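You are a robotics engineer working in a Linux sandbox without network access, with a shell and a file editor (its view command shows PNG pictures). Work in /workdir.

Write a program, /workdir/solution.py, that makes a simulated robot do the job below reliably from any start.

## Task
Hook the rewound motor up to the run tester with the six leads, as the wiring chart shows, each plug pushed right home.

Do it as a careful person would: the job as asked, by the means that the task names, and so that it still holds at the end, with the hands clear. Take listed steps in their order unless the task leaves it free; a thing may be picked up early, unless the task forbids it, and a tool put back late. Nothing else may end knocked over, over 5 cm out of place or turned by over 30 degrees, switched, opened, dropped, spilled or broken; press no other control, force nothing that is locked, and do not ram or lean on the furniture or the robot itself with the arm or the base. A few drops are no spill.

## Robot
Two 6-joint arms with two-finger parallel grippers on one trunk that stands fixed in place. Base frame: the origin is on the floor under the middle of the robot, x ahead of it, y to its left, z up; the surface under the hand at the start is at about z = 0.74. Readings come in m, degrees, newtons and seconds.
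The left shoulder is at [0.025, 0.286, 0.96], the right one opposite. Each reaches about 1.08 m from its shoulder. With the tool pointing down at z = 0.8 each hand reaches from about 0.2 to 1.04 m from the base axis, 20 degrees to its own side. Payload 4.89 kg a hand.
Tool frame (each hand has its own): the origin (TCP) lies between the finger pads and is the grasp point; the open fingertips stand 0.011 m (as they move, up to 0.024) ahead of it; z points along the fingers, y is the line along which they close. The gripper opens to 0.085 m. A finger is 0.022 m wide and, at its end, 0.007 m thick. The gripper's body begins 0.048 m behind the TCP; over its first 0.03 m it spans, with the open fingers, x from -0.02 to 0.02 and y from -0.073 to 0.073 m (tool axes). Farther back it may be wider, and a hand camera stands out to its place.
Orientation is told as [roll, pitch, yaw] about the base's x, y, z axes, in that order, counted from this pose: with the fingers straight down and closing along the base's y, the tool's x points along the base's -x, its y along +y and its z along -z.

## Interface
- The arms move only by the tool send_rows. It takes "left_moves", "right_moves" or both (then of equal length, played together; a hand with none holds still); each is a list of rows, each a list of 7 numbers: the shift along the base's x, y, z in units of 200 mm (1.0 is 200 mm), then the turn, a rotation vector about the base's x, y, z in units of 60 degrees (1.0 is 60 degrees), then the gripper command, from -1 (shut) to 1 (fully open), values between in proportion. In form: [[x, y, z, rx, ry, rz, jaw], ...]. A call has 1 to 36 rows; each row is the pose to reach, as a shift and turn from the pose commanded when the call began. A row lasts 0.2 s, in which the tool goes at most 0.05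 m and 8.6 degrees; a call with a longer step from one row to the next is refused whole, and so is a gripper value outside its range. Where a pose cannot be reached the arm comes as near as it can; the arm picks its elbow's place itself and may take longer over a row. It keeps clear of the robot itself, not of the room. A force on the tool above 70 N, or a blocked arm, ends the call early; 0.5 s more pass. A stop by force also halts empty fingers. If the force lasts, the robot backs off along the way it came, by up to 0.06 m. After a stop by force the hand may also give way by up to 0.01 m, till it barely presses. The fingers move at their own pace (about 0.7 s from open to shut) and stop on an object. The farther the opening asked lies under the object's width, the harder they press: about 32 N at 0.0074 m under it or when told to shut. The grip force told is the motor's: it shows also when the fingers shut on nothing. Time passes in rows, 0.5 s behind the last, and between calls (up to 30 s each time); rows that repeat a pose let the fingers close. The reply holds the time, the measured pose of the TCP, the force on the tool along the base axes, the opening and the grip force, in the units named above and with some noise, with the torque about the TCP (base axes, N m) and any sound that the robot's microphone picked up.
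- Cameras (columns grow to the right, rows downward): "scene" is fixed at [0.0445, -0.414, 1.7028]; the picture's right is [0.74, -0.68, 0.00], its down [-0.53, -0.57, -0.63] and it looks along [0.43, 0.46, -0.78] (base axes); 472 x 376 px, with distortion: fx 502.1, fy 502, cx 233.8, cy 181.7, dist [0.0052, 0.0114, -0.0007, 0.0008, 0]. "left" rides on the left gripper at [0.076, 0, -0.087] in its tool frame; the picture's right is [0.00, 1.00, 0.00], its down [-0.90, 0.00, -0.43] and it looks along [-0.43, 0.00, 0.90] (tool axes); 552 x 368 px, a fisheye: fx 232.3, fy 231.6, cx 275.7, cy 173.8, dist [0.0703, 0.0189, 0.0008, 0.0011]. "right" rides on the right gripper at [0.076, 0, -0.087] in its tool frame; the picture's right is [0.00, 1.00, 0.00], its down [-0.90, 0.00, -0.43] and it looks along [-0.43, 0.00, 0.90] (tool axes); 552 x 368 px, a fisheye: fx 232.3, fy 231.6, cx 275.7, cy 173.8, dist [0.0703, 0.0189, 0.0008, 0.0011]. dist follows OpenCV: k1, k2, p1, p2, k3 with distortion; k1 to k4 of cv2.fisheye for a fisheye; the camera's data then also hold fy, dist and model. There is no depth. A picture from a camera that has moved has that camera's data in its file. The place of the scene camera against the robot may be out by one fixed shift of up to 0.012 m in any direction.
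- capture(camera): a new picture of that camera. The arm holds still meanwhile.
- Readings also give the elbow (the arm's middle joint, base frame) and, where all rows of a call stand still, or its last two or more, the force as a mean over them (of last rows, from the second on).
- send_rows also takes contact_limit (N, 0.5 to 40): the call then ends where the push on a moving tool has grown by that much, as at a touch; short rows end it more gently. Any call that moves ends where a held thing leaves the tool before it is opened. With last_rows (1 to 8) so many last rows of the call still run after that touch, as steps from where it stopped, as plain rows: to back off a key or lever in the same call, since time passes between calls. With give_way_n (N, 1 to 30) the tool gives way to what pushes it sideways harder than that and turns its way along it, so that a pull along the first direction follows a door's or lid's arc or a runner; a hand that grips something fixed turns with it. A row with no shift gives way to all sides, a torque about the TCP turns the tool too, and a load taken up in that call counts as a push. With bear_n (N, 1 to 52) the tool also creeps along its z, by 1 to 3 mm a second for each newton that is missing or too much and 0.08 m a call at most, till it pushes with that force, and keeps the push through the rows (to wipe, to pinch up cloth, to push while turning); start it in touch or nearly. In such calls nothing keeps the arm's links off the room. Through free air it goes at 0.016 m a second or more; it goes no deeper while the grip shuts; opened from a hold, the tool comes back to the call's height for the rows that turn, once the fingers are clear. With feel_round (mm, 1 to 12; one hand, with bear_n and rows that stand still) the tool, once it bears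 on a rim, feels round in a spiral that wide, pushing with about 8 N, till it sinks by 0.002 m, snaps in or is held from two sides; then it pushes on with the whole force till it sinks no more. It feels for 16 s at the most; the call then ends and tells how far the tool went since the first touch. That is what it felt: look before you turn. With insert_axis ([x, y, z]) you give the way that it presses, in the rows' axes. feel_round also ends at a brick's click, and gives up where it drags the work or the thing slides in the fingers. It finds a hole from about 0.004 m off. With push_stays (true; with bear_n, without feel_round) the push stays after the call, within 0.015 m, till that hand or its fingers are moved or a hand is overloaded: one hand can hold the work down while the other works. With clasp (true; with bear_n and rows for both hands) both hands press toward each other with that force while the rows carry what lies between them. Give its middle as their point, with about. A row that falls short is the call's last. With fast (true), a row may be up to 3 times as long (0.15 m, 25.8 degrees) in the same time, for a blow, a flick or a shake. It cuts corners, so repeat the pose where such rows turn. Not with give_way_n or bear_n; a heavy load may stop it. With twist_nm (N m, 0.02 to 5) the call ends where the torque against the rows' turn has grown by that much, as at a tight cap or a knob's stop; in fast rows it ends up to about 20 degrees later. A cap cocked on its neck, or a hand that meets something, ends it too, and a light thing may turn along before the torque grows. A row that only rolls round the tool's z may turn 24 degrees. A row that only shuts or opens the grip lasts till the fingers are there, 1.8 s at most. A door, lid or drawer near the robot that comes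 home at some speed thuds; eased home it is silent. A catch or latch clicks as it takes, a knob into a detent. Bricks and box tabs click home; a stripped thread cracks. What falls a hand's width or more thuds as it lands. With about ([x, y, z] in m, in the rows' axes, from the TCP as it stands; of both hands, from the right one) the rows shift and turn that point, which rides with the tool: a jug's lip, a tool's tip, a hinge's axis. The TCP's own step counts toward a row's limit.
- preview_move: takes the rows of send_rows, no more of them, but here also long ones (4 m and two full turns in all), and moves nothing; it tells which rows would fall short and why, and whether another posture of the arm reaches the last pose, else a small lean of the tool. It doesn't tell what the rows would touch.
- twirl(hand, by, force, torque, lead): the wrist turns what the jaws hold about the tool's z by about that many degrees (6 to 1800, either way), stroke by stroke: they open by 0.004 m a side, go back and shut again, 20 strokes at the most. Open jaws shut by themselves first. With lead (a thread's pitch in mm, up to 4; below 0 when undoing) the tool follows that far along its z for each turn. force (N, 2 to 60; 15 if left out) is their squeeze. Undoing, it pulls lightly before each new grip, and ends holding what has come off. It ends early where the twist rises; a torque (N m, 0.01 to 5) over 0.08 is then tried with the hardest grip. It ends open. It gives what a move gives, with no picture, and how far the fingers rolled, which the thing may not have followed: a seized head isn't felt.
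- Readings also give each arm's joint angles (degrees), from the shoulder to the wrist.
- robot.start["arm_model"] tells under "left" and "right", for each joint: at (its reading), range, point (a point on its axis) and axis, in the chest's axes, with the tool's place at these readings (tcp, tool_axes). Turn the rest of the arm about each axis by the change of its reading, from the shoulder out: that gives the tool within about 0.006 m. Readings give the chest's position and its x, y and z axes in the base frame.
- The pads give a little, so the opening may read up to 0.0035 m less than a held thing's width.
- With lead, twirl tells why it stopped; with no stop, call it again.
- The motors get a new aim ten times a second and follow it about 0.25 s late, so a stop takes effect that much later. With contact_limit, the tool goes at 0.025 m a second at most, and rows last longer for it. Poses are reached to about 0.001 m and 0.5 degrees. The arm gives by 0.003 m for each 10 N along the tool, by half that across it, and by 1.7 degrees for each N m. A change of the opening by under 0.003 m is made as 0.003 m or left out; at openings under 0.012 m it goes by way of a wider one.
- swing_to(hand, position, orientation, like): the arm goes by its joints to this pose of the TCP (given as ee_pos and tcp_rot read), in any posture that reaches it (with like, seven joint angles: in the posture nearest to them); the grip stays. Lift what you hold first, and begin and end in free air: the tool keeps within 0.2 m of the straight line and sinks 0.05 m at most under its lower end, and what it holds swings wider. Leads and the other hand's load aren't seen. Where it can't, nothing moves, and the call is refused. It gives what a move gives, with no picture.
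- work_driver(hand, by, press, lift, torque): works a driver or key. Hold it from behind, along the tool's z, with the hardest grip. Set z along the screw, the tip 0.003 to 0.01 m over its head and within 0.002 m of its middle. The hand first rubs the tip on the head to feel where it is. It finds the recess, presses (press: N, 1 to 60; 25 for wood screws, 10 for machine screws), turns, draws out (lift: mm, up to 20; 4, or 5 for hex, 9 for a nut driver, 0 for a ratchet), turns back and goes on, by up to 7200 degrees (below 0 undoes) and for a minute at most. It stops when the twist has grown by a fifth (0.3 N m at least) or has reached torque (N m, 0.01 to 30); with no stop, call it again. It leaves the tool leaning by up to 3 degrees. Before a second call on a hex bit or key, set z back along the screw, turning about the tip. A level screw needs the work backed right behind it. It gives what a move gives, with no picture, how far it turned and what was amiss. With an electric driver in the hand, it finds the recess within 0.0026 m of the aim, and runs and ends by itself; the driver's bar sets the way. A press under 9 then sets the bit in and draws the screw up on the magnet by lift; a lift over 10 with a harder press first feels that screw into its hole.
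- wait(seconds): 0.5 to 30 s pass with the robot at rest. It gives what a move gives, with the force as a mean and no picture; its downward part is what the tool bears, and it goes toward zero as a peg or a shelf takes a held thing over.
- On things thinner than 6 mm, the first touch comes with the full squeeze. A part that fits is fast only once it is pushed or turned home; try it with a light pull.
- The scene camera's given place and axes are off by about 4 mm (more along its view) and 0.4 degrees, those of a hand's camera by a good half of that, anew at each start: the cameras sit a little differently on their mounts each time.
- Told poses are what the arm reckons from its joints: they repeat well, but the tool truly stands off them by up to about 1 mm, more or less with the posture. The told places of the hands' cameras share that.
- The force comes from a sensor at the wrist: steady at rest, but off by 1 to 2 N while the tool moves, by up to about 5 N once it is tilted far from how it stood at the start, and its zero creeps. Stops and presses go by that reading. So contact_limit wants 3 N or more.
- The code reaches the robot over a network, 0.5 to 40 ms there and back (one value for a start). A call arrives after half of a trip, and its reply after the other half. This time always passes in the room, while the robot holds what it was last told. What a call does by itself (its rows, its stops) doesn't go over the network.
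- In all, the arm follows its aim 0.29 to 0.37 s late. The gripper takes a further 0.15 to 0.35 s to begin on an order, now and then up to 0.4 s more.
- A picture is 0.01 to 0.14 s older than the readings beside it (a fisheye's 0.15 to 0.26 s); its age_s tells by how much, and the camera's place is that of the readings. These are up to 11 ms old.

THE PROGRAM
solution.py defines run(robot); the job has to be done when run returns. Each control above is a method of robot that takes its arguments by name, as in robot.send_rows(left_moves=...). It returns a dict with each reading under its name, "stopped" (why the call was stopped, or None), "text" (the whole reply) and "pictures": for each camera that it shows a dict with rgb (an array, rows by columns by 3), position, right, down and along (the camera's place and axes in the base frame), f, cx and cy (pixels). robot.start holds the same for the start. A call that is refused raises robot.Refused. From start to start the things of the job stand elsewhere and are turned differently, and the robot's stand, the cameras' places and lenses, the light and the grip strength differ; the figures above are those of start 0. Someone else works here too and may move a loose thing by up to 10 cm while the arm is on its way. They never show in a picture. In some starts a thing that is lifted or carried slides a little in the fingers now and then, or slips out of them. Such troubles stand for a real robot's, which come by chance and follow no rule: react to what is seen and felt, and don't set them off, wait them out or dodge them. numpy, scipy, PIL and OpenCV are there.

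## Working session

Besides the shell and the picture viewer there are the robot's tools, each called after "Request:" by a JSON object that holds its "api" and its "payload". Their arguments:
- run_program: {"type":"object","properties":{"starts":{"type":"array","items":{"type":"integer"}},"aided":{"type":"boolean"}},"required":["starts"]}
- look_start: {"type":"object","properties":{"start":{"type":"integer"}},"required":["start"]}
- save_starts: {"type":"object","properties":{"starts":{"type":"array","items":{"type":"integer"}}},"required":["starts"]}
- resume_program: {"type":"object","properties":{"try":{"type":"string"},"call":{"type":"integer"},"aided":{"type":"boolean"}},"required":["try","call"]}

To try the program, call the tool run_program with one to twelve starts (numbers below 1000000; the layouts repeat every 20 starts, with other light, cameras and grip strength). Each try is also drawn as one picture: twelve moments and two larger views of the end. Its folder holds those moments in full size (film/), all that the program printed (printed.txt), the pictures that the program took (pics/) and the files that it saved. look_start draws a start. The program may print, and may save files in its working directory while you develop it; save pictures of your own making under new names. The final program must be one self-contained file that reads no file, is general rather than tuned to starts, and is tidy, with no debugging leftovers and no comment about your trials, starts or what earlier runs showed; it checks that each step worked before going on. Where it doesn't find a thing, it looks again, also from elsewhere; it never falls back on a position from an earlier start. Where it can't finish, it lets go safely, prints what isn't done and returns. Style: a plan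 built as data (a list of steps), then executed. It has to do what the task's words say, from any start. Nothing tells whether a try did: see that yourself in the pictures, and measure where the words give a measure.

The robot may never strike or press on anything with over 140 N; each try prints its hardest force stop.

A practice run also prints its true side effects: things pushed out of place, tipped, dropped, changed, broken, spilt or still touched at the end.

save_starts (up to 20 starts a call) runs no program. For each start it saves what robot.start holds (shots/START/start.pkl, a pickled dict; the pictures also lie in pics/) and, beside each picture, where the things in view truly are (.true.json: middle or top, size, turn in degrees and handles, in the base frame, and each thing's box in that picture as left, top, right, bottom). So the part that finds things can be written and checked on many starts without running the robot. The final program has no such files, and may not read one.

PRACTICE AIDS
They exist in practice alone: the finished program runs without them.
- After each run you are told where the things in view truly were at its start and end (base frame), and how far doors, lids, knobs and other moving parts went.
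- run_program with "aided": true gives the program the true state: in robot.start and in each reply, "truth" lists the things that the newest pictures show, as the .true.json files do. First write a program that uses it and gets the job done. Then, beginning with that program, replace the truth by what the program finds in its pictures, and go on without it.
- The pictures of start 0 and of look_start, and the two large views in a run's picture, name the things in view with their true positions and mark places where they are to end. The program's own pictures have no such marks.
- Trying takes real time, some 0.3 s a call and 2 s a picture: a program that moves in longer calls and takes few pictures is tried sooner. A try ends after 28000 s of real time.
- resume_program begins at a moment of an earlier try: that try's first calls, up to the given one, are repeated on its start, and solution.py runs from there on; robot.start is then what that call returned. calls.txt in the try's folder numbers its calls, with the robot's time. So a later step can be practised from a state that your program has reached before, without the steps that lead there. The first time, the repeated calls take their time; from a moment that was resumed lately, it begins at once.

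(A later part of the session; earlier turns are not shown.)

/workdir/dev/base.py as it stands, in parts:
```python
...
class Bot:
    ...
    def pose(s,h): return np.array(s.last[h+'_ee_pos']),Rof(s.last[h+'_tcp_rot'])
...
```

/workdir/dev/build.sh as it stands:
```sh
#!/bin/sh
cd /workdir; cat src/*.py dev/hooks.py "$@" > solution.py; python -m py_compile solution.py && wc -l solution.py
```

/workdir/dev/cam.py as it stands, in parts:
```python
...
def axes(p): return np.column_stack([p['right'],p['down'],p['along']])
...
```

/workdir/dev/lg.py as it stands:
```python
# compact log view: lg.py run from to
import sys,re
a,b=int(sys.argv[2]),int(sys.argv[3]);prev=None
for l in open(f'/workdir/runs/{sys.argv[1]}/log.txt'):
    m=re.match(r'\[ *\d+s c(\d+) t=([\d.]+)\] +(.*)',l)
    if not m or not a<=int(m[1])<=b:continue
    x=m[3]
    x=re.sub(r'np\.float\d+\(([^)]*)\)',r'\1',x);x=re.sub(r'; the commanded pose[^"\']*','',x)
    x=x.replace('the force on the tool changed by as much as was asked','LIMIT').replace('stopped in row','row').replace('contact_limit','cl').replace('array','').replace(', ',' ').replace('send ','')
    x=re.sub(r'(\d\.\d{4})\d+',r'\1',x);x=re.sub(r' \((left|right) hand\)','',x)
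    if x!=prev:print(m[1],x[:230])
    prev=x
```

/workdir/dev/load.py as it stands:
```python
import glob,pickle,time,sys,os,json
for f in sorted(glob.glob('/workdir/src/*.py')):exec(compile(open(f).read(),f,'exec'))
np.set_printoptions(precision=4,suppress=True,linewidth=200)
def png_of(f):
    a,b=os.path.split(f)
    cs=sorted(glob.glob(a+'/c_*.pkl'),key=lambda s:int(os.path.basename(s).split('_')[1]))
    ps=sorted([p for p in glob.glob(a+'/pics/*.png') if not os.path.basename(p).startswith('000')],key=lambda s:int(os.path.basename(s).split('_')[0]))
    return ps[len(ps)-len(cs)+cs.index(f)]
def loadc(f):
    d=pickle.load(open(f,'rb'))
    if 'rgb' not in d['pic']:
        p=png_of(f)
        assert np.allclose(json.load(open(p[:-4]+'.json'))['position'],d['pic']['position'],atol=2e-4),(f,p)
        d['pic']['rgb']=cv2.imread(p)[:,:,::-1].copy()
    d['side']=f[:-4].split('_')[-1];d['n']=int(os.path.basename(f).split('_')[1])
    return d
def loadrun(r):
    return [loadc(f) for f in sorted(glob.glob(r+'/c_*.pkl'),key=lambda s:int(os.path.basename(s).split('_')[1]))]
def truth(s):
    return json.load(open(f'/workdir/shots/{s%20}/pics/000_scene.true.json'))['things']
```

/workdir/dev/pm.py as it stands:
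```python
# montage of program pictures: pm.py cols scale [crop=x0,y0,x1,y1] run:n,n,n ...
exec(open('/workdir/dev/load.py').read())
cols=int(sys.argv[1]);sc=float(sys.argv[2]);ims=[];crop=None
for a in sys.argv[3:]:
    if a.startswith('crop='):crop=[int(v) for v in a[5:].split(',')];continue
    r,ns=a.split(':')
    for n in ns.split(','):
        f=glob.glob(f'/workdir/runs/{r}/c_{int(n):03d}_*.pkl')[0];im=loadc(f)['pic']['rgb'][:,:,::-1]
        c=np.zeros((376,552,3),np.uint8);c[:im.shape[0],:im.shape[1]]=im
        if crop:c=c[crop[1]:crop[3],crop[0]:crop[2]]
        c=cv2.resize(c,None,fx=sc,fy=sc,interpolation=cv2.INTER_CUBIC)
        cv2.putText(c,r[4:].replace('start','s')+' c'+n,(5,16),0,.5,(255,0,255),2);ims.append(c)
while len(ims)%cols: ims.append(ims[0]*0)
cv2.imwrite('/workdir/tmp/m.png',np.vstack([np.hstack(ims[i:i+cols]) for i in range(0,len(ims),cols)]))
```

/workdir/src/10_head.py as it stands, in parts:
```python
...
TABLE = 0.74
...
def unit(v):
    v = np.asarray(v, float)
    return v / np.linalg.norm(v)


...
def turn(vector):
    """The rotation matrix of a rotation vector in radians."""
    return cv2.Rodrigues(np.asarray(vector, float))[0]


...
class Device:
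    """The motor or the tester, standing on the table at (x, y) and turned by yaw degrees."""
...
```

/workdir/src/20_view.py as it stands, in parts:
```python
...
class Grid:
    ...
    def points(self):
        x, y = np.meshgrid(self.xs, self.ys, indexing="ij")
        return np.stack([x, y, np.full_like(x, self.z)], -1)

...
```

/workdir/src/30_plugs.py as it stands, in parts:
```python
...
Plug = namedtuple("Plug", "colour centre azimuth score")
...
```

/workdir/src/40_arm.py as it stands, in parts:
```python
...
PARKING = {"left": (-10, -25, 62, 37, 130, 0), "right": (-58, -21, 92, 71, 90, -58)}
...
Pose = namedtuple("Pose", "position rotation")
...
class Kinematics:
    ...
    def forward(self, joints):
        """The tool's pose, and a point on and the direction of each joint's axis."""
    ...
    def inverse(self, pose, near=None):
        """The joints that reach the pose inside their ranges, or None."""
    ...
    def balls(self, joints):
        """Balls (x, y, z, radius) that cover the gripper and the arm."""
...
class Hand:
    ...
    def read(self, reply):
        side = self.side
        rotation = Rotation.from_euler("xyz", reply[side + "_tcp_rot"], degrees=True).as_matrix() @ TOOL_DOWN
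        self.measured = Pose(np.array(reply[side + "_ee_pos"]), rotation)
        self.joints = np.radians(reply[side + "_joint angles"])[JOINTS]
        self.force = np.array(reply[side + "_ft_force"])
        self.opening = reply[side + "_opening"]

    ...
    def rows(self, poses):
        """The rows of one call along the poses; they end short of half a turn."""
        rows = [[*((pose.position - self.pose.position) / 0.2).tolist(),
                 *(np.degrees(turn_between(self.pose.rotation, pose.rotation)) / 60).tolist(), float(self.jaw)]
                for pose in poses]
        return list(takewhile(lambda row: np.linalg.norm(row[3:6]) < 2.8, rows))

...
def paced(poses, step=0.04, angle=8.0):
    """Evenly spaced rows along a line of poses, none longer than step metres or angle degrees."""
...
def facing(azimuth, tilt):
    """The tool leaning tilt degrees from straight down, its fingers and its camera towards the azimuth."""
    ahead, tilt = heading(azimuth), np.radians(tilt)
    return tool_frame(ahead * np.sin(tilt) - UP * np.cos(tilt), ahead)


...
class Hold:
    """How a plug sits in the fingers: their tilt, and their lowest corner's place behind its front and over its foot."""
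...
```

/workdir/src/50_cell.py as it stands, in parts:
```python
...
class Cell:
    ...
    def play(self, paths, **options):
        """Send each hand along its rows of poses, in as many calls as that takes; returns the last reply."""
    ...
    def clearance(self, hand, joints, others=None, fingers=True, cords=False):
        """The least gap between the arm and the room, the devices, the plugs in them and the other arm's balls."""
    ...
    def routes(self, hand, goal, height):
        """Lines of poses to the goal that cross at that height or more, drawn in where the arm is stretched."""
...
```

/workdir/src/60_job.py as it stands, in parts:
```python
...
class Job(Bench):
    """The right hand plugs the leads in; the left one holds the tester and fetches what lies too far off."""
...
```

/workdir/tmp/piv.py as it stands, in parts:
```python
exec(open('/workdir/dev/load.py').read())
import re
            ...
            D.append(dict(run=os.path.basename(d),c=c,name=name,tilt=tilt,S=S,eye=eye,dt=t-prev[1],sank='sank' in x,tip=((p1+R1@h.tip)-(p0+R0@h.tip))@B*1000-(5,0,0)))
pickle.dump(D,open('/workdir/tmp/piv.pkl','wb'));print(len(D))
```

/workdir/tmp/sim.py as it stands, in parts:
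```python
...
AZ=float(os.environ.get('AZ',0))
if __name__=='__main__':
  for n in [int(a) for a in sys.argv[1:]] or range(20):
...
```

View /workdir/tmp/m.png

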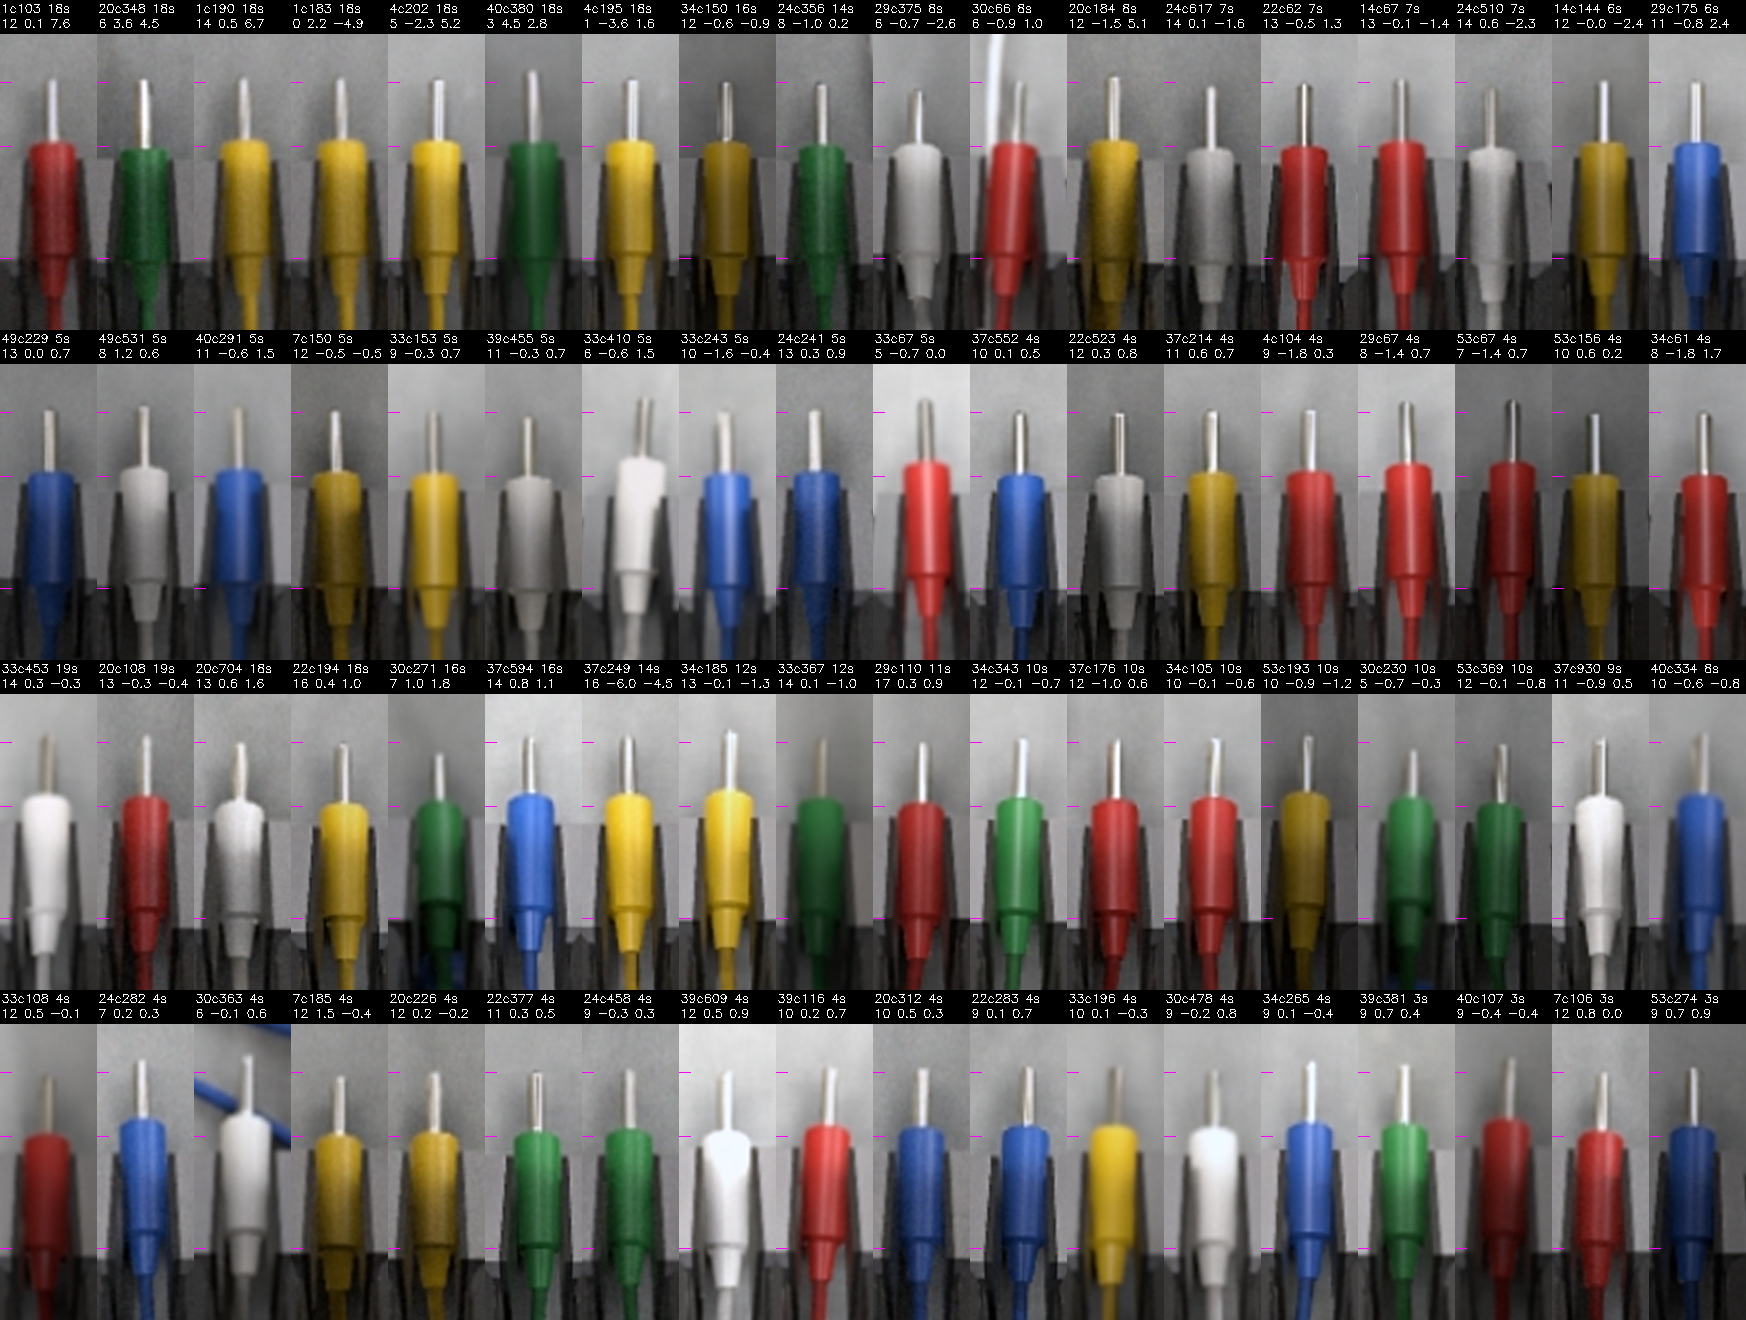

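```bash
cd /workdir; python dev/lg.py 017_start37 235 248 | cut -c1-120; cat > tmp/piv3.py <<'E'
exec(open('/workdir/dev/load.py').read())
D=pickle.load(open('/workdir/tmp/piv.pkl','rb'))
u=np.arange(-.012,.062,.00025);w=np.arange(-.012,.0121,.00025)
def measure(S):
    def step(profile,lo,hi,k=6):
        c=np.cumsum(profile,0);i=np.arange(k,len(u)-k);d=(c[i+k]-2*c[i]+c[i-k])/k
        d=np.linalg.norm(d,axis=1) if d.ndim>1 else d
        d=np.where((u[i]>lo)&(u[i]<hi),d,-1e9);j=np.argmax(d);return u[i[j]]+.000125,d[j]
    flank=(np.abs(w)>.0028)&(np.abs(w)<.0042)
    front,cf=step(S[:,flank].mean(1),.009,.0185)
    g=S.mean(-1);mid=np.abs(w)<.003
    side=(np.abs(w)>.003)&(np.abs(w)<.0042)
    bg=np.median(g[:,side],axis=1)
    con=np.abs(g[:,mid]-bg[:,None]).mean(1)
    tip,ct=step(con,front-.021,front-.009,8)
    return front,tip,cf,ct
def predicted(h,eye,th):
    # apparent pin length for pivot th (pin up positive)
    G=h.tip-.036*h.pin;pin=np.cos(th)*h.pin-np.sin(th)*h.under;un=np.cos(th)*h.under+np.sin(th)*h.pin
    def U(p):
        r=p-eye;s=((h.tip-eye)@h.under)/(r@h.under);return (h.tip-(eye+s*r))@h.pin
    tip=min(U(G+.036*pin+s*.0016*un) for s in(-1,1));fr=min(U(G+.02*pin+s*.0055*un) for s in(-1,1))
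    return fr-tip
if __name__=='__main__':
  out=[]
  for d in D:
    if d['tip'][0]>40:continue
    h=Hold(d['tilt'],.02);ths=np.radians(np.arange(-30,31));Ls=[predicted(h,d['eye'],t) for t in ths];r=[]
    for S in d['S']:
        f,t,cf,ct=measure(S);k=int(np.argmax(Ls))+1;r.append((np.interp(f-t,Ls[:k],np.degrees(ths[:k])),f*1000,(f-t)*1000,cf,ct))
    out.append((d['tilt'],r[0][0],f"{d['run'][2:3]}{d['run'][8:].replace('t','s')}c{d['c']} {d['name'][:8]} t{d['tilt']} {d['dt']:2.0f}s {'ok' if d['sank'] else 'NO'} un {d['tip'][2]:4.1f} | th {r[0][0]:4.0f} f {r[0][1]:.1f} L {r[0][2]:.1f} c {r[0][3]:.0f} {r[0][4]:.0f} | th {r[1][0]:4.0f}",d['dt'],d['tip'][2]))
  for t in (21,28,35,45,55):
    o=sorted([x for x in out if x[0]==t]);th=np.array([x[1] for x in o]);print('tilt',t,len(o),'median',np.median(th).round(1),'mad',np.median(abs(th-np.median(th))).round(1))
    for x in o:
        if abs(x[1]-np.median(th))>3.5 or x[3]>13 or len(o)<5:print('  ',x[2])
E
python tmp/piv3.py
```

```text
235 R3 p=[0.4308 -0.4221 0.8603] r=[0.2 55.0 86.8] F=[2.5 -1.2 -2.3] o=0.0119  
236 R3 p=[0.4232 -0.3538 0.9097] r=[-0.1 54.9 63.7] F=[2.3 -1.7 -2.6] o=0.0119  
237 R3 p=[0.4143 -0.2834 0.9567] r=[0.1 55.0 40.2] F=[2.5 -2.2 -2.6] o=0.0119  
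238 R3 p=[0.4061 -0.2133 1.0039] r=[0.1 54.7 16.7] F=[2.3 -1.4 -2.6] o=0.0119  
239 R3 p=[0.3978 -0.1437 1.0519] r=[0.3 54.7 -6.6] F=[2.3 -1.3 -2.2] o=0.0119  
240 R3 p=[0.4038 -0.0904 1.0788] r=[0.0 45.8 -21.9] F=[1.3 -0.1 -0.7] o=0.0119  
241 R3 p=[0.4327 -0.0633 1.0732] r=[0.1 22.2 -21.5] F=[0.7 0.7 -1.1] o=0.0119  
242 R3 p=[0.4617 -0.0369 1.0684] r=[0.0 -1.6 -21.6] F=[0.3 0.7 -0.6] o=0.0119  
243 R3 p=[0.4909 -0.0104 1.0623] r=[-0.2 -24.9 -21.7] F=[0.4 1.2 -0.2] o=0.0119  
244 R3 p=[0.5285 0.0454 1.0381] r=[-0.3 -35.2 -21.6] F=[1.0 1.1 0.1] o=0.0119  
245 R3 p=[0.5607 0.124 0.993] r=[-0.3 -35.2 -21.6] F=[0.3 1.1 0.0] o=0.0119  
246 R3 p=[0.565 0.15 0.975] r=[-0.3 -35.2 -21.6] F=[0.8 0.7 0.2] o=0.0119  
247 R5 p=[0.5657 0.15 0.9458] r=[0.5 -35.2 -22.1] F=[1.1 0.9 0.5] o=0.0119  
248 cap right
tilt 21 3 median -9.0 mad 0.0
   7s24c143 tester y t21  6s ok un -1.8 | th  -10 f 16.1 L 16.8 c 70 23 | th  -10
   7s34c388 tester f t21  5s ok un  1.0 | th   -9 f 16.9 L 16.0 c 70 11 | th  -14
   7s34c484 tester s t21  6s ok un  0.2 | th   -9 f 16.1 L 16.0 c 94 28 | th   -9
tilt 28 3 median -2.0 mad 0.0
   5s20c668 tester s t28  5s ok un  0.4 | th   -4 f 16.4 L 15.8 c 111 25 | th   -4
   5s22c413 tester f t28  5s ok un -0.1 | th   -2 f 14.9 L 17.0 c 114 17 | th   -4
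   7s39c68 tester r t28  6s ok un  0.5 | th   -2 f 17.4 L 16.3 c 79 26 | th   -2
tilt 35 3 median -3.8 mad 2.3
   7s34c301 tester g t35  6s ok un -2.4 | th   -6 f 12.4 L 14.8 c 26 29 | th   -1
   5s29c335 tester s t35 18s NO un  4.7 | th   -4 f 12.9 L 15.0 c 127 16 | th    7
   4s4c149 in yello t35  4s ok un -1.7 | th   -0 f 9.6 L 15.8 c 88 27 | th    6
tilt 45 68 median 1.1 mad 1.0
   5s29c375 tester s t45  8s ok un -2.6 | th  -10 f 15.9 L 12.5 c 102 7 | th   17
   7s24c510 tester f t45  7s ok un -2.3 | th   -6 f 15.6 L 13.8 c 22 8 | th   -3
   7s40c201 tester y t45  6s ok un -0.5 | th   -5 f 15.1 L 14.0 c 51 13 | th   -5
   7s30c432 tester s t45  6s ok un -2.5 | th   -4 f 15.4 L 14.3 c 104 16 | th   -9
   5s33c410 tester f t45  5s ok un  1.5 | th   -4 f 11.1 L 14.3 c 35 7 | th    7
   7s34c150 tester y t45 16s ok un -0.9 | th   -0 f 15.1 L 15.0 c 55 20 | th   16
   4s1c183 in yello t45 18s NO un -4.9 | th    1 f 14.6 L 15.3 c 69 19 | th  -20
   4s1c190 in yello t45 18s NO un  6.7 | th    1 f 14.6 L 15.3 c 69 19 | th  -18
   4s4c195 in yello t45 18s NO un  1.6 | th    1 f 14.9 L 15.3 c 82 26 | th   -2
   4s4c202 in yello t45 18s NO un  5.2 | th    1 f 14.9 L 15.3 c 82 26 | th   15
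   7s24c356 tester g t45 14s ok un  0.2 | th    2 f 16.1 L 15.5 c 53 18 | th   -1
   4s1c103 in red m t45 18s NO un  7.6 | th    4 f 15.4 L 16.0 c 50 19 | th    1
   7s30c186 tester g t45  6s ok un -1.8 | th    5 f 15.9 L 16.0 c 41 10 | th   -3
   5s20c348 tester g t45 18s NO un  4.5 | th   10 f 16.9 L 17.3 c 45 29 | th   10
   5s33c323 tester g t45  6s ok un -1.8 | th   11 f 13.6 L 17.3 c 27 23 | th    1
   7s40c380 tester g t45 18s NO un  2.8 | th   13 f 15.1 L 17.8 c 49 23 | th   15
tilt 55 72 median 2.2 mad 0.8
   7s49c433 motor gr t55  4s ok un -0.1 | th  -13 f 11.1 L 10.3 c 28 5 | th  -17
   7s30c271 motor gr t55 16s ok un  1.8 | th   -6 f 15.6 L 12.5 c 35 17 | th   -6
   7s30c230 motor gr t55 10s ok un -0.3 | th   -5 f 15.1 L 12.8 c 26 13 | th  -12
   7s37c249 motor ye t55 14s ok un -4.5 | th    0 f 13.6 L 14.3 c 80 18 | th  -11
   7s37c594 motor bl t55 16s ok un  1.1 | th    1 f 13.6 L 14.5 c 93 14 | th  -19
   5s33c453 motor fi t55 19s NO un -0.3 | th    2 f 13.6 L 14.8 c 105 8 | th   13
   5s20c704 motor se t55 18s NO un  1.6 | th    2 f 15.1 L 15.0 c 132 21 | th   18
   5s22c194 motor ye t55 18s ok un  1.0 | th    3 f 15.6 L 15.0 c 65 12 | th   -8
   5s20c108 motor re t55 19s NO un -0.4 | th    4 f 13.9 L 15.5 c 51 16 | th   -1
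```

```bash
cd /workdir
grep -E "c(496|498|500|501|502|503|504|505|506|508|510) " runs/017_start40/log.txt | sed 's/np.float64//g' | cut -c1-420; cat dev/e11.py; cat tmp/sc.py | head -30
```

```text
[ 2192s c496 t=787.0]   send R19 p=[0.4286, -0.1643, 0.8738] r=[55.4, 38.8, -125.2] F=[-0.1, 0.4, 0.2] o=0.012  
[ 2197s c498 t=788.3]   send R4 p=[0.4409, -0.1515, 0.8298] r=[55.4, 38.9, -125.2] F=[0.8, 0.6, -0.1] o=0.012  ["right hand out of reach, approached as far as the arm can: row 3 (row 3: the arm would meet the robot's body; short by 0.008 m and 0.0 degrees)"]
[ 2197s c498 t=788.3] SETBACK ('first white',) the right hand did not arrive 
[ 2205s c500 t=790.5]   send R14 p=[0.4337, -0.1881, 0.844] r=[29.0, 43.5, -106.5] F=[-0.2, 1.3, 0.0] o=0.012  ["right hand out of reach, approached as far as the arm can: row 8 (row 8: the arm would meet the robot's body; short by 0.007 m and 7.0 degrees)"]
[ 2207s c501 t=791.4]   send R7 p=[0.4337, -0.1881, 0.8441] r=[29.0, 43.5, -106.5] F=[-0.3, 1.2, -0.4] o=0.012  ["right hand out of reach, approached as far as the arm can: row 1 (row 1: the arm would meet the robot's body; short by 0.012 m and 7.0 degrees)"]
[ 2208s c502 t=792.4]   send R31 p=[0.4337, -0.1881, 0.8441] r=[29.0, 43.5, -106.5] F=[-0.3, 1.7, -0.1] o=0.012 {'contact_limit': 4} ["right hand out of reach, approached as far as the arm can: row 2 (row 2: the arm would meet the robot's body; short by 0.006 m and 3.0 degrees)"]
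[ 2209s c503 t=793.2]   send R1 p=[0.4337, -0.1881, 0.8441] r=[29.0, 43.5, -106.5] F=[-0.6, 1.9, -0.3] o=0.012  
[ 2212s c504 t=794.5]   send R1 p=[0.4337, -0.1881, 0.8442] r=[29.0, 43.5, -106.5] F=[-0.1, 1.6, -0.2] o=0.0216  
[ 2213s c505 t=795.3]   send R5 p=[0.4337, -0.1881, 0.8442] r=[29.0, 43.5, -106.5] F=[-0.5, 1.5, -0.4] o=0.0216  ["right hand out of reach, approached as far as the arm can: row 1 (row 1: the arm would meet the robot's body; short by 0.015 m and 0.0 degrees)"]
[ 2213s c505 t=795.3] ===== plug_tester first white
[ 2214s c505 t=795.3] far cost right 0.78
[ 2215s c506 t=796.5]   send R28 p=[0.4337, -0.1881, 0.8442] r=[29.0, 43.5, -106.5] F=[-0.2, 1.6, 0.1] o=0.0216  ["right hand out of reach, approached as far as the arm can: row 1 (row 1: the arm would meet the robot's body; short by 0.039 m and 0.0 degrees)"]
[ 2215s c506 t=796.5] SETBACK ('first white',) the right hand did not arrive 
[ 2218s c508 t=798.1]   send R24 p=[0.4337, -0.1881, 0.8442] r=[29.0, 43.5, -106.5] F=[-0.4, 1.6, -0.4] o=0.0216  ["right hand out of reach, approached as far as the arm can: row 1 (row 1: the arm would meet the robot's body; short by 0.039 m and 0.0 degrees)"]
[ 2218s c508 t=798.1] SETBACK ('first white',) the right hand did not arrive 
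[ 2221s c510 t=799.7]   send R24 p=[0.4337, -0.1881, 0.8442] r=[29.0, 43.5, -106.5] F=[-0.3, 1.7, -0.2] o=0.0216  ["right hand out of reach, approached as far as the arm can: row 1 (row 1: the arm would meet the robot's body; short by 0.039 m and 0.0 degrees)"]
[ 2221s c510 t=799.7] SETBACK ('first white',) the right hand did not arrive 
def run(robot):
    import re
    h=Hand(robot,'right');first=True
    for pan,lift,w1,w2 in product((0,30),(-35,-15,5,25),(170,200,230),(55,90,125)):
        q1=np.radians([pan,lift,140,w1,w2,0.]);qs=[h.joints+(q1-h.joints)*s for s in np.linspace(0,1,11)[1:]]
        es=list(range(142,165,1))
        for e in es:q=q1.copy();q[2]=np.radians(e);qs.append(q)
        ps=[h.arm.forward(q)[0] for q in qs]
        rows=[[*((p.position-h.pose.position)/.2).tolist(),*(np.degrees(turn_between(h.pose.rotation,p.rotation))/60).tolist(),1.] for p in ps]
        try:t=robot.preview_move(right_moves=rows)['text']
        except robot.Refused as e:t=str(e)
        log(pan,lift,w1,w2,t[:260].replace('\n',' '))
exec(open('/workdir/dev/load.py').read())
import re
class R:pass
seen=set()
for f in sorted(glob.glob('/workdir/runs/01[4-9]*/log.txt')):
    n=int(f.split('start')[1].split('/')[0]);r=R();r.start=pickle.load(open(f'/workdir/shots/{n%20}/start.pkl','rb'))
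    H={s:Hand(r,s) for s in('left','right')};P={}
    for l in open(f):
        for m in re.finditer(r'([LR])\d+ p=(\[.*?\]) r=(\[.*?\])',l):
            P['left' if m[1]=='L' else 'right']=Pose(np.array(eval(m[2])),Rotation.from_euler('xyz',eval(m[3]),degrees=True).as_matrix()@TOOL_DOWN)
        m=re.search(r'(left|right) hand out of reach.*?row \d+: ([^;]*);',l)
        if m:
            s=m[1];o='left' if s=='right' else 'right';key=(n,s,tuple(P[s].position.round(1)))
            if key in seen:continue
            seen.add(key)
            q=H[s].arm.inverse(P[s]);qo=H[o].arm.inverse(P[o])
            if q is None or qo is None:print(n,s,m[2],'noik');continue
            b=H[s].arm.balls(q);bo=H[o].arm.balls(qo)
            d=np.linalg.norm(b[:,None,:3]-bo[:,:3],axis=2)-b[:,None,3]-bo[:,3];i,k=np.unravel_index(d.argmin(),d.shape)
            print(n,l.split()[2],s,m[2][14:],P[s].position,np.degrees(q).round(),'other gap %.3f'%d.min(),i,k,b[i].round(2),bo[k].round(2),np.degrees(qo).round())
            if 'body' in m[2]:print(H[s].arm.forward(q)[1].round(3).tolist())
print(H['right'].arm.points,H['right'].arm.axes,np.degrees(H['right'].arm.limits),np.degrees(H['right'].arm.home))
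```

```bash
cd /workdir; cat > tmp/ncw.py <<'E'
exec(open('/workdir/dev/load.py').read())
def log(*a):pass
def job_at(run,n):
    f=glob.glob(f'/workdir/runs/{run}/c_{n:03d}_*.pkl')[0];d=pickle.load(open(f,'rb'));st=d['state']
    s=int(run.split('start')[1])
    class R:start=pickle.load(open(f'/workdir/shots/{s%20}/start.pkl','rb'))
    j=Job(R);j.devices={n:Device(n,*p) for n,p in st['devices'].items()};j.plugged=set(map(tuple,st['plugged']))
    for h in j.hands.values():h.read(d['last']);h.pose=h.measured
    j.loose={k:[Plug(*p) for p in v] for k,v in st['loose'].items()}
    return j
if __name__=='__main__':
  for run,n in (('017_start30',94),('017_start34',528)):
    j=job_at(run,n);h=j.helper;o=j.worker
    print(run,h.pose.position,np.degrees(h.joints).round(),o.pose.position,np.degrees(o.joints).round(),h.parking.position,h.arm.inverse(h.parking))
    oth=o.arm.balls(o.joints)
    for line in list(j.routes(h,h.parking,TABLE+.25))[:22:3]:
        q=h.joints;g=[j.clearance(h,q,oth,cords=True)]
        for p in line:
            q=h.arm.inverse(p,q)
            if q is None:break
            g.append(j.clearance(h,q,oth,cords=True))
        print(len(g),(np.array(g)*1000).round())
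E
python tmp/ncw.py
```

```text
017_start30 [ 0.8024 -0.0467  0.9184] [ 23.  62.  28.  90.  90. -37.] [ 0.7011 -0.0031  0.8769] [  26.   40.  100.  181.  101. -155.] [0.2103 0.4685 1.4727] [-0.1745 -0.4363  1.0821  0.6458  2.2689 -0.    ]
2 [ 7. 17.]
1 [7.]
1 [7.]
1 [7.]
17 [  7. -14. -29.   9.  45.  77. 124. 150. 150. 150. 149. 105.  63.  25.  -5.  -5.  -5.]
17 [  7. -21.  -7.  33.  49. 102. 150. 150. 150. 126.  90.  59.  33.  11.  -5.  -5.  -5.]
17 [  7. -21.  66. 109. 150. 150. 150. 150. 150. 150. 115.  80.  48.  18.  -5.  -5.  -5.]
17 [  7. -22.  14.  67.  95. 135. 150. 150. 150. 150. 150. 140.  87.  36.  -5.  -5.  -5.]
017_start34 [ 0.3376 -0.4418  0.8857] [ 63.  68.  22.  92.  89. 150.] [ 0.3425 -0.6199  1.2431] [-58. -21.  92.  71.  90. -58.] [0.2101 0.4686 1.4727] [-0.1745 -0.4363  1.0821  0.6457  2.2689 -0.    ]
1 [2.]
1 [2.]
1 [2.]
1 [2.]
17 [  2. -11. -19. -15. -12.  -5.  10.  37.  22.  16.  36.  66.  43.  13.  -5.  -5.  -5.]
17 [  2. -11. -19. -38. -35. -52. -31. -48. -65. -57. -22.  24.  23.   2.  -5.  -5.  -5.]
17 [  2. -20. -31.   0.  -7.  11.  10.  -1.   0.  12.  39.  55.  27.   7.  -5.  -5.  -5.]
17 [  2.  -9. -17.  -5.  32.  50.  70.  97.  92.  88.  96.  98.  57.  21.  -5.  -5.  -5.]
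```

```bash
cd /workdir; cat > tmp/b.py <<'E'
exec(open('/workdir/tmp/ncw.py').read().split("if __name__")[0])
for n in (499,507):
    j=job_at('017_start40',n);h=j.worker;print(np.degrees(h.joints).round(),h.pose.position,j.clearance(h,h.joints));print(h.arm.forward(h.joints)[1].round(3).tolist());print(h.arm.balls(h.joints)[12:].round(3).tolist())
print(h.arm.points.round(3).tolist(),h.arm.axes.round(2).tolist(),np.degrees(h.arm.limits).tolist(),np.degrees(h.arm.home))
E
python tmp/b.py; python tmp/sc.py 2>&1 | cut -c1-260 | head -14; python dev/pm.py 2 1.8 017_start40:499,507
```

```text
[ 40.  47. 139. 239. 134. 163.] [ 0.4409 -0.1515  0.8298] 0.0464343816056186
[[0.06, -0.42, 0.96], [-0.028, -0.314, 0.96], [0.297, -0.216, 1.247], [0.261, -0.245, 0.858], [0.181, -0.147, 0.858], [0.316, -0.126, 0.892]]
[[0.353, -0.133, 0.874, 0.04], [0.318, -0.126, 0.891, 0.04], [0.283, -0.119, 0.909, 0.043], [0.228, -0.107, 0.937, 0.06], [0.389, -0.08, 0.927, 0.028], [0.358, -0.098, 0.914, 0.015], [-0.028, -0.314, 0.96, 0.07], [0.032, -0.264, 1.032, 0.07], [0.093, -0.214, 1.104, 0.07], [0.153, -0.164, 1.176, 0.07], [0.213, -0.115, 1.247, 0.07], [0.297, -0.216, 1.247, 0.06], [0.291, -0.221, 1.183, 0.06], [0.285, -0.225, 1.118, 0.06], [0.279, -0.23, 1.053, 0.06], [0.273, -0.235, 0.988, 0.06], [0.267, -0.24, 0.923, 0.06], [0.261, -0.245, 0.858, 0.06], [0.261, -0.245, 0.858, 0.06], [0.221, -0.196, 0.858, 0.06], [0.181, -0.147, 0.858, 0.06]]
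[ -2.  36. 160. 240.  62. 127.] [ 0.4337 -0.1881  0.8442] 0.04611762744813652
[[0.06, -0.42, 0.96], [0.065, -0.282, 0.96], [0.307, -0.423, 1.306], [0.203, -0.419, 0.928], [0.208, -0.292, 0.928], [0.343, -0.25, 0.934]]
[[0.37, -0.232, 0.907, 0.04], [0.344, -0.249, 0.933, 0.04], [0.319, -0.267, 0.958, 0.043], [0.28, -0.294, 0.997, 0.06], [0.386, -0.175, 0.965, 0.028], [0.367, -0.206, 0.954, 0.015], [0.065, -0.282, 0.96, 0.07], [0.127, -0.285, 1.046, 0.07], [0.188, -0.287, 1.133, 0.07], [0.25, -0.289, 1.219, 0.07], [0.312, -0.292, 1.306, 0.07], [0.307, -0.423, 1.306, 0.06], [0.289, -0.422, 1.243, 0.06], [0.272, -0.421, 1.18, 0.06], [0.255, -0.421, 1.117, 0.06], [0.238, -0.42, 1.054, 0.06], [0.22, -0.419, 0.991, 0.06], [0.203, -0.419, 0.928, 0.06], [0.203, -0.419, 0.928, 0.06], [0.206, -0.355, 0.928, 0.06], [0.208, -0.292, 0.928, 0.06]]
[[0.06, -0.42, 0.96], [0.065, -0.282, 0.96], [0.051, -0.413, 1.385], [0.434, -0.428, 1.303], [0.439, -0.302, 1.303], [0.539, -0.306, 1.203]] [[0.0, 0.0, 1.0], [0.04, 1.0, 0.0], [0.04, 1.0, 0.0], [-0.04, -1.0, 0.0], [-1.0, 0.04, 0.0], [-0.0, -0.0, -1.0]] [[-170.0, 170.0], [-95.0, 112.0], [18.0, 158.5], [-66.0, 273.0], [18.0, 162.0], [-175.0, 175.0]] [ -2.34  -1.28 103.27 101.97  90.02  -2.39]
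20 right the arm would meet the robot's body noik
20 right the arm would meet the robot's body noik
20 right the arm would meet the robot's body noik
29 c117 right meet the other arm [0.3342 0.1102 0.8542] [ 63.  41.  81.  91. 125. -44.] other gap 0.004 15 18 [0.26 0.26 1.03 0.06] [0.16 0.32 0.96 0.07] [-45. -36.  89.  53.  90. -45.]
29 c126 right meet the other arm [0.3002 0.0878 0.8084] [ 62.  37.  94. 108. 118. -48.] other gap 0.014 15 18 [0.24 0.21 1.01 0.06] [0.16 0.32 0.96 0.07] [-45. -36.  89.  53.  90. -45.]
29 c258 left meet the other arm [ 0.3049 -0.1123  0.8462] [ 63.  37.  86.  98. 116. -43.] other gap -0.009 15 19 [ 0.25 -0.24  1.04  0.06] [ 0.16 -0.32  1.06  0.07] [-59. -21.  93.  71.  90. -59.]
40 c498 right meet the robot's body [ 0.4409 -0.1515  0.8298] [ 40.  47. 139. 238. 134. 163.] other gap 0.288 15 18 [ 0.23 -0.11  0.94  0.06] [0.08 0.28 0.96 0.07] [-10. -25.  62.  37. 130.  -0.]
[[0.06, -0.42, 0.96], [-0.028, -0.314, 0.96], [0.296, -0.216, 1.248], [0.261, -0.245, 0.858], [0.181, -0.147, 0.858], [0.316, -0.126, 0.893]]
[[ 0.0598 -0.4201  0.9598]
 [ 0.0654 -0.2822  0.9598]
 [ 0.0506 -0.4127  1.3847]
 [ 0.4338 -0.4284  1.3032]
 [ 0.4389 -0.3015  1.3032]
 [ 0.5388 -0.3056  1.2032]] [[ 0.      0.      1.    ]
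```

View /workdir/runs/017_start40/film.png

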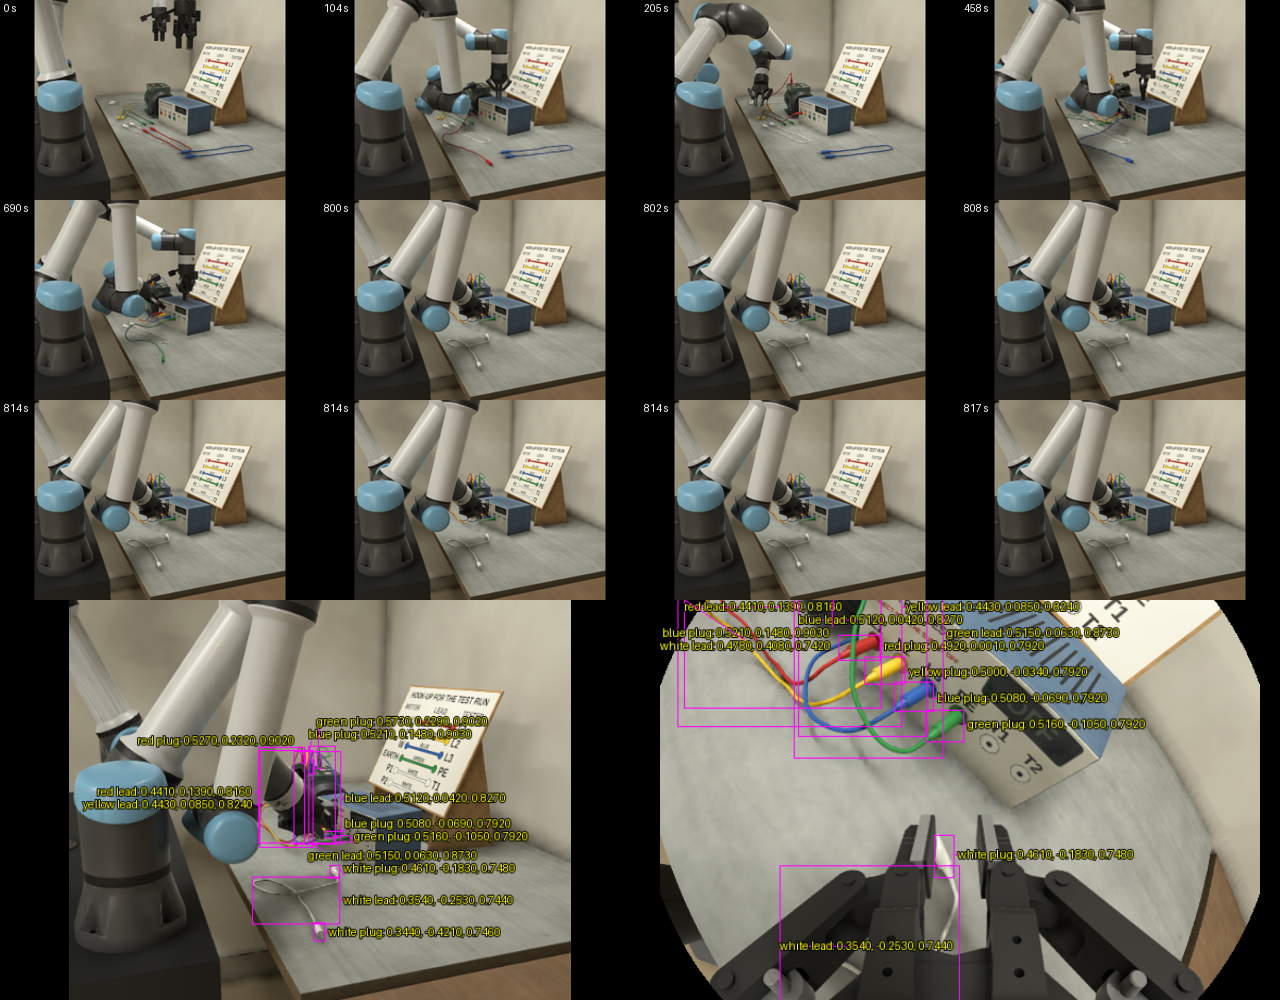

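```bash
cd /workdir; cat > dev/e13.py <<'E'
def run(robot):
    import re
    j=Job(robot);g=np.random.default_rng(1);out=[]
    j.play({j.helper:paced([j.helper.pose]+[j.helper.arm.forward(j.helper.joints+(np.radians(PARKING['left'])-j.helper.joints)*s)[0] for s in np.linspace(0,1,11)[1:]])})
    h=j.worker
    while len(out)<420:
        R=facing(g.uniform(-120,120),g.uniform(0,80));R=turn(g.uniform(-1,1)*unit(R[:,2]*(1,1,0)+1e-6))@R
        p=np.array([g.uniform(.15,.5),g.uniform(-.65,.2),g.uniform(.76,1.1) if len(out)%3 else g.uniform(1,1.4)])
        q1=h.arm.inverse(Pose(p,R))
        if q1 is None or h.arm.balls(q1)[:,0][[*range(18),-1,-2,-3]].min()>.22:continue
        qs=[h.joints+(q1-h.joints)*s for s in np.r_[np.linspace(0,.6,9)[1:],np.linspace(.6,1,29)[1:]]]
        ps=[h.arm.forward(q)[0] for q in qs];rows=h.rows(ps)
        if len(rows)<36:continue
        try:r=robot.preview_move(right_moves=rows);t=r['text']
        except robot.Refused as e:t='REF '+str(e)
        if len(out)<3:print({k:v for k,v in r.items() if k!='pictures'})
        out.append((np.array(qs),t))
    pickle.dump(out,open('prev.pkl','wb'))
E
sh dev/build.sh dev/e13.py
```

```text
1625 solution.py
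```

Request:
{"api": "run_program", "payload": {"starts": [0]}}

```text
start 0: the program ran to its end; ended at 20 s after 421 calls; force stops 0; side effects: none; picture: runs/020_start0/film.png
truly, at the start (base frame, m): red lead middle [0.454, -0.227, 0.743]; red plug middle [0.393, -0.089, 0.746], turned 16.0 degrees; red plug middle [0.431, -0.077, 0.746], turned -165.0 degrees; yellow lead middle [0.382, 0.259, 0.743]; yellow plug middle [0.337, 0.118, 0.746], turned 34.0 degrees; yellow plug middle [0.316, 0.122, 0.746], turned 164.0 degrees; blue lead middle [0.61, -0.378, 0.742]; blue plug middle [0.46, -0.392, 0.746], turned -93.0 degrees; blue plug middle [0.461, -0.352, 0.746], turned 89.0 degrees; green lead middle [0.406, 0.149, 0.743]; green plug middle [0.455, 0.005, 0.746], turned 10.0 degrees; green plug middle [0.416, 0.001, 0.746], turned 9.0 degrees; white lead middle [0.399, -0.128, 0.742]; white plug middle [0.322, 0.002, 0.746], turned -157.0 degrees; white plug middle [0.358, 0.018, 0.746], turned 25.0 degrees; white lead middle [0.478, 0.408, 0.742]
truly, at the end (base frame, m): red lead middle [0.454, -0.227, 0.743]; red plug middle [0.393, -0.089, 0.746], turned 16.0 degrees; red plug middle [0.431, -0.077, 0.746], turned -165.0 degrees; yellow lead middle [0.382, 0.259, 0.743]; yellow plug middle [0.337, 0.118, 0.746], turned 34.0 degrees; yellow plug middle [0.316, 0.122, 0.746], turned 164.0 degrees; blue lead middle [0.61, -0.378, 0.742]; blue plug middle [0.46, -0.392, 0.746], turned -93.0 degrees; blue plug middle [0.461, -0.352, 0.746], turned 89.0 degrees; green lead middle [0.406, 0.149, 0.743]; green plug middle [0.455, 0.005, 0.746], turned 10.0 degrees; green plug middle [0.416, 0.001, 0.746], turned 9.0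 degrees; white lead middle [0.399, -0.128, 0.742]; white plug middle [0.322, 0.002, 0.746], turned -157.0 degrees; white plug middle [0.358, 0.018, 0.746], turned 25.0 degrees; white lead middle [0.478, 0.408, 0.742]
{'stopped': None, 'text': 'every row is in reach', 'every row is in reach': ''}
{'stopped': None, 'text': 'every row is in reach', 'every row is in reach': ''}
{'stopped': None, 'text': 'every row is in reach', 'every row is in reach': ''}
```

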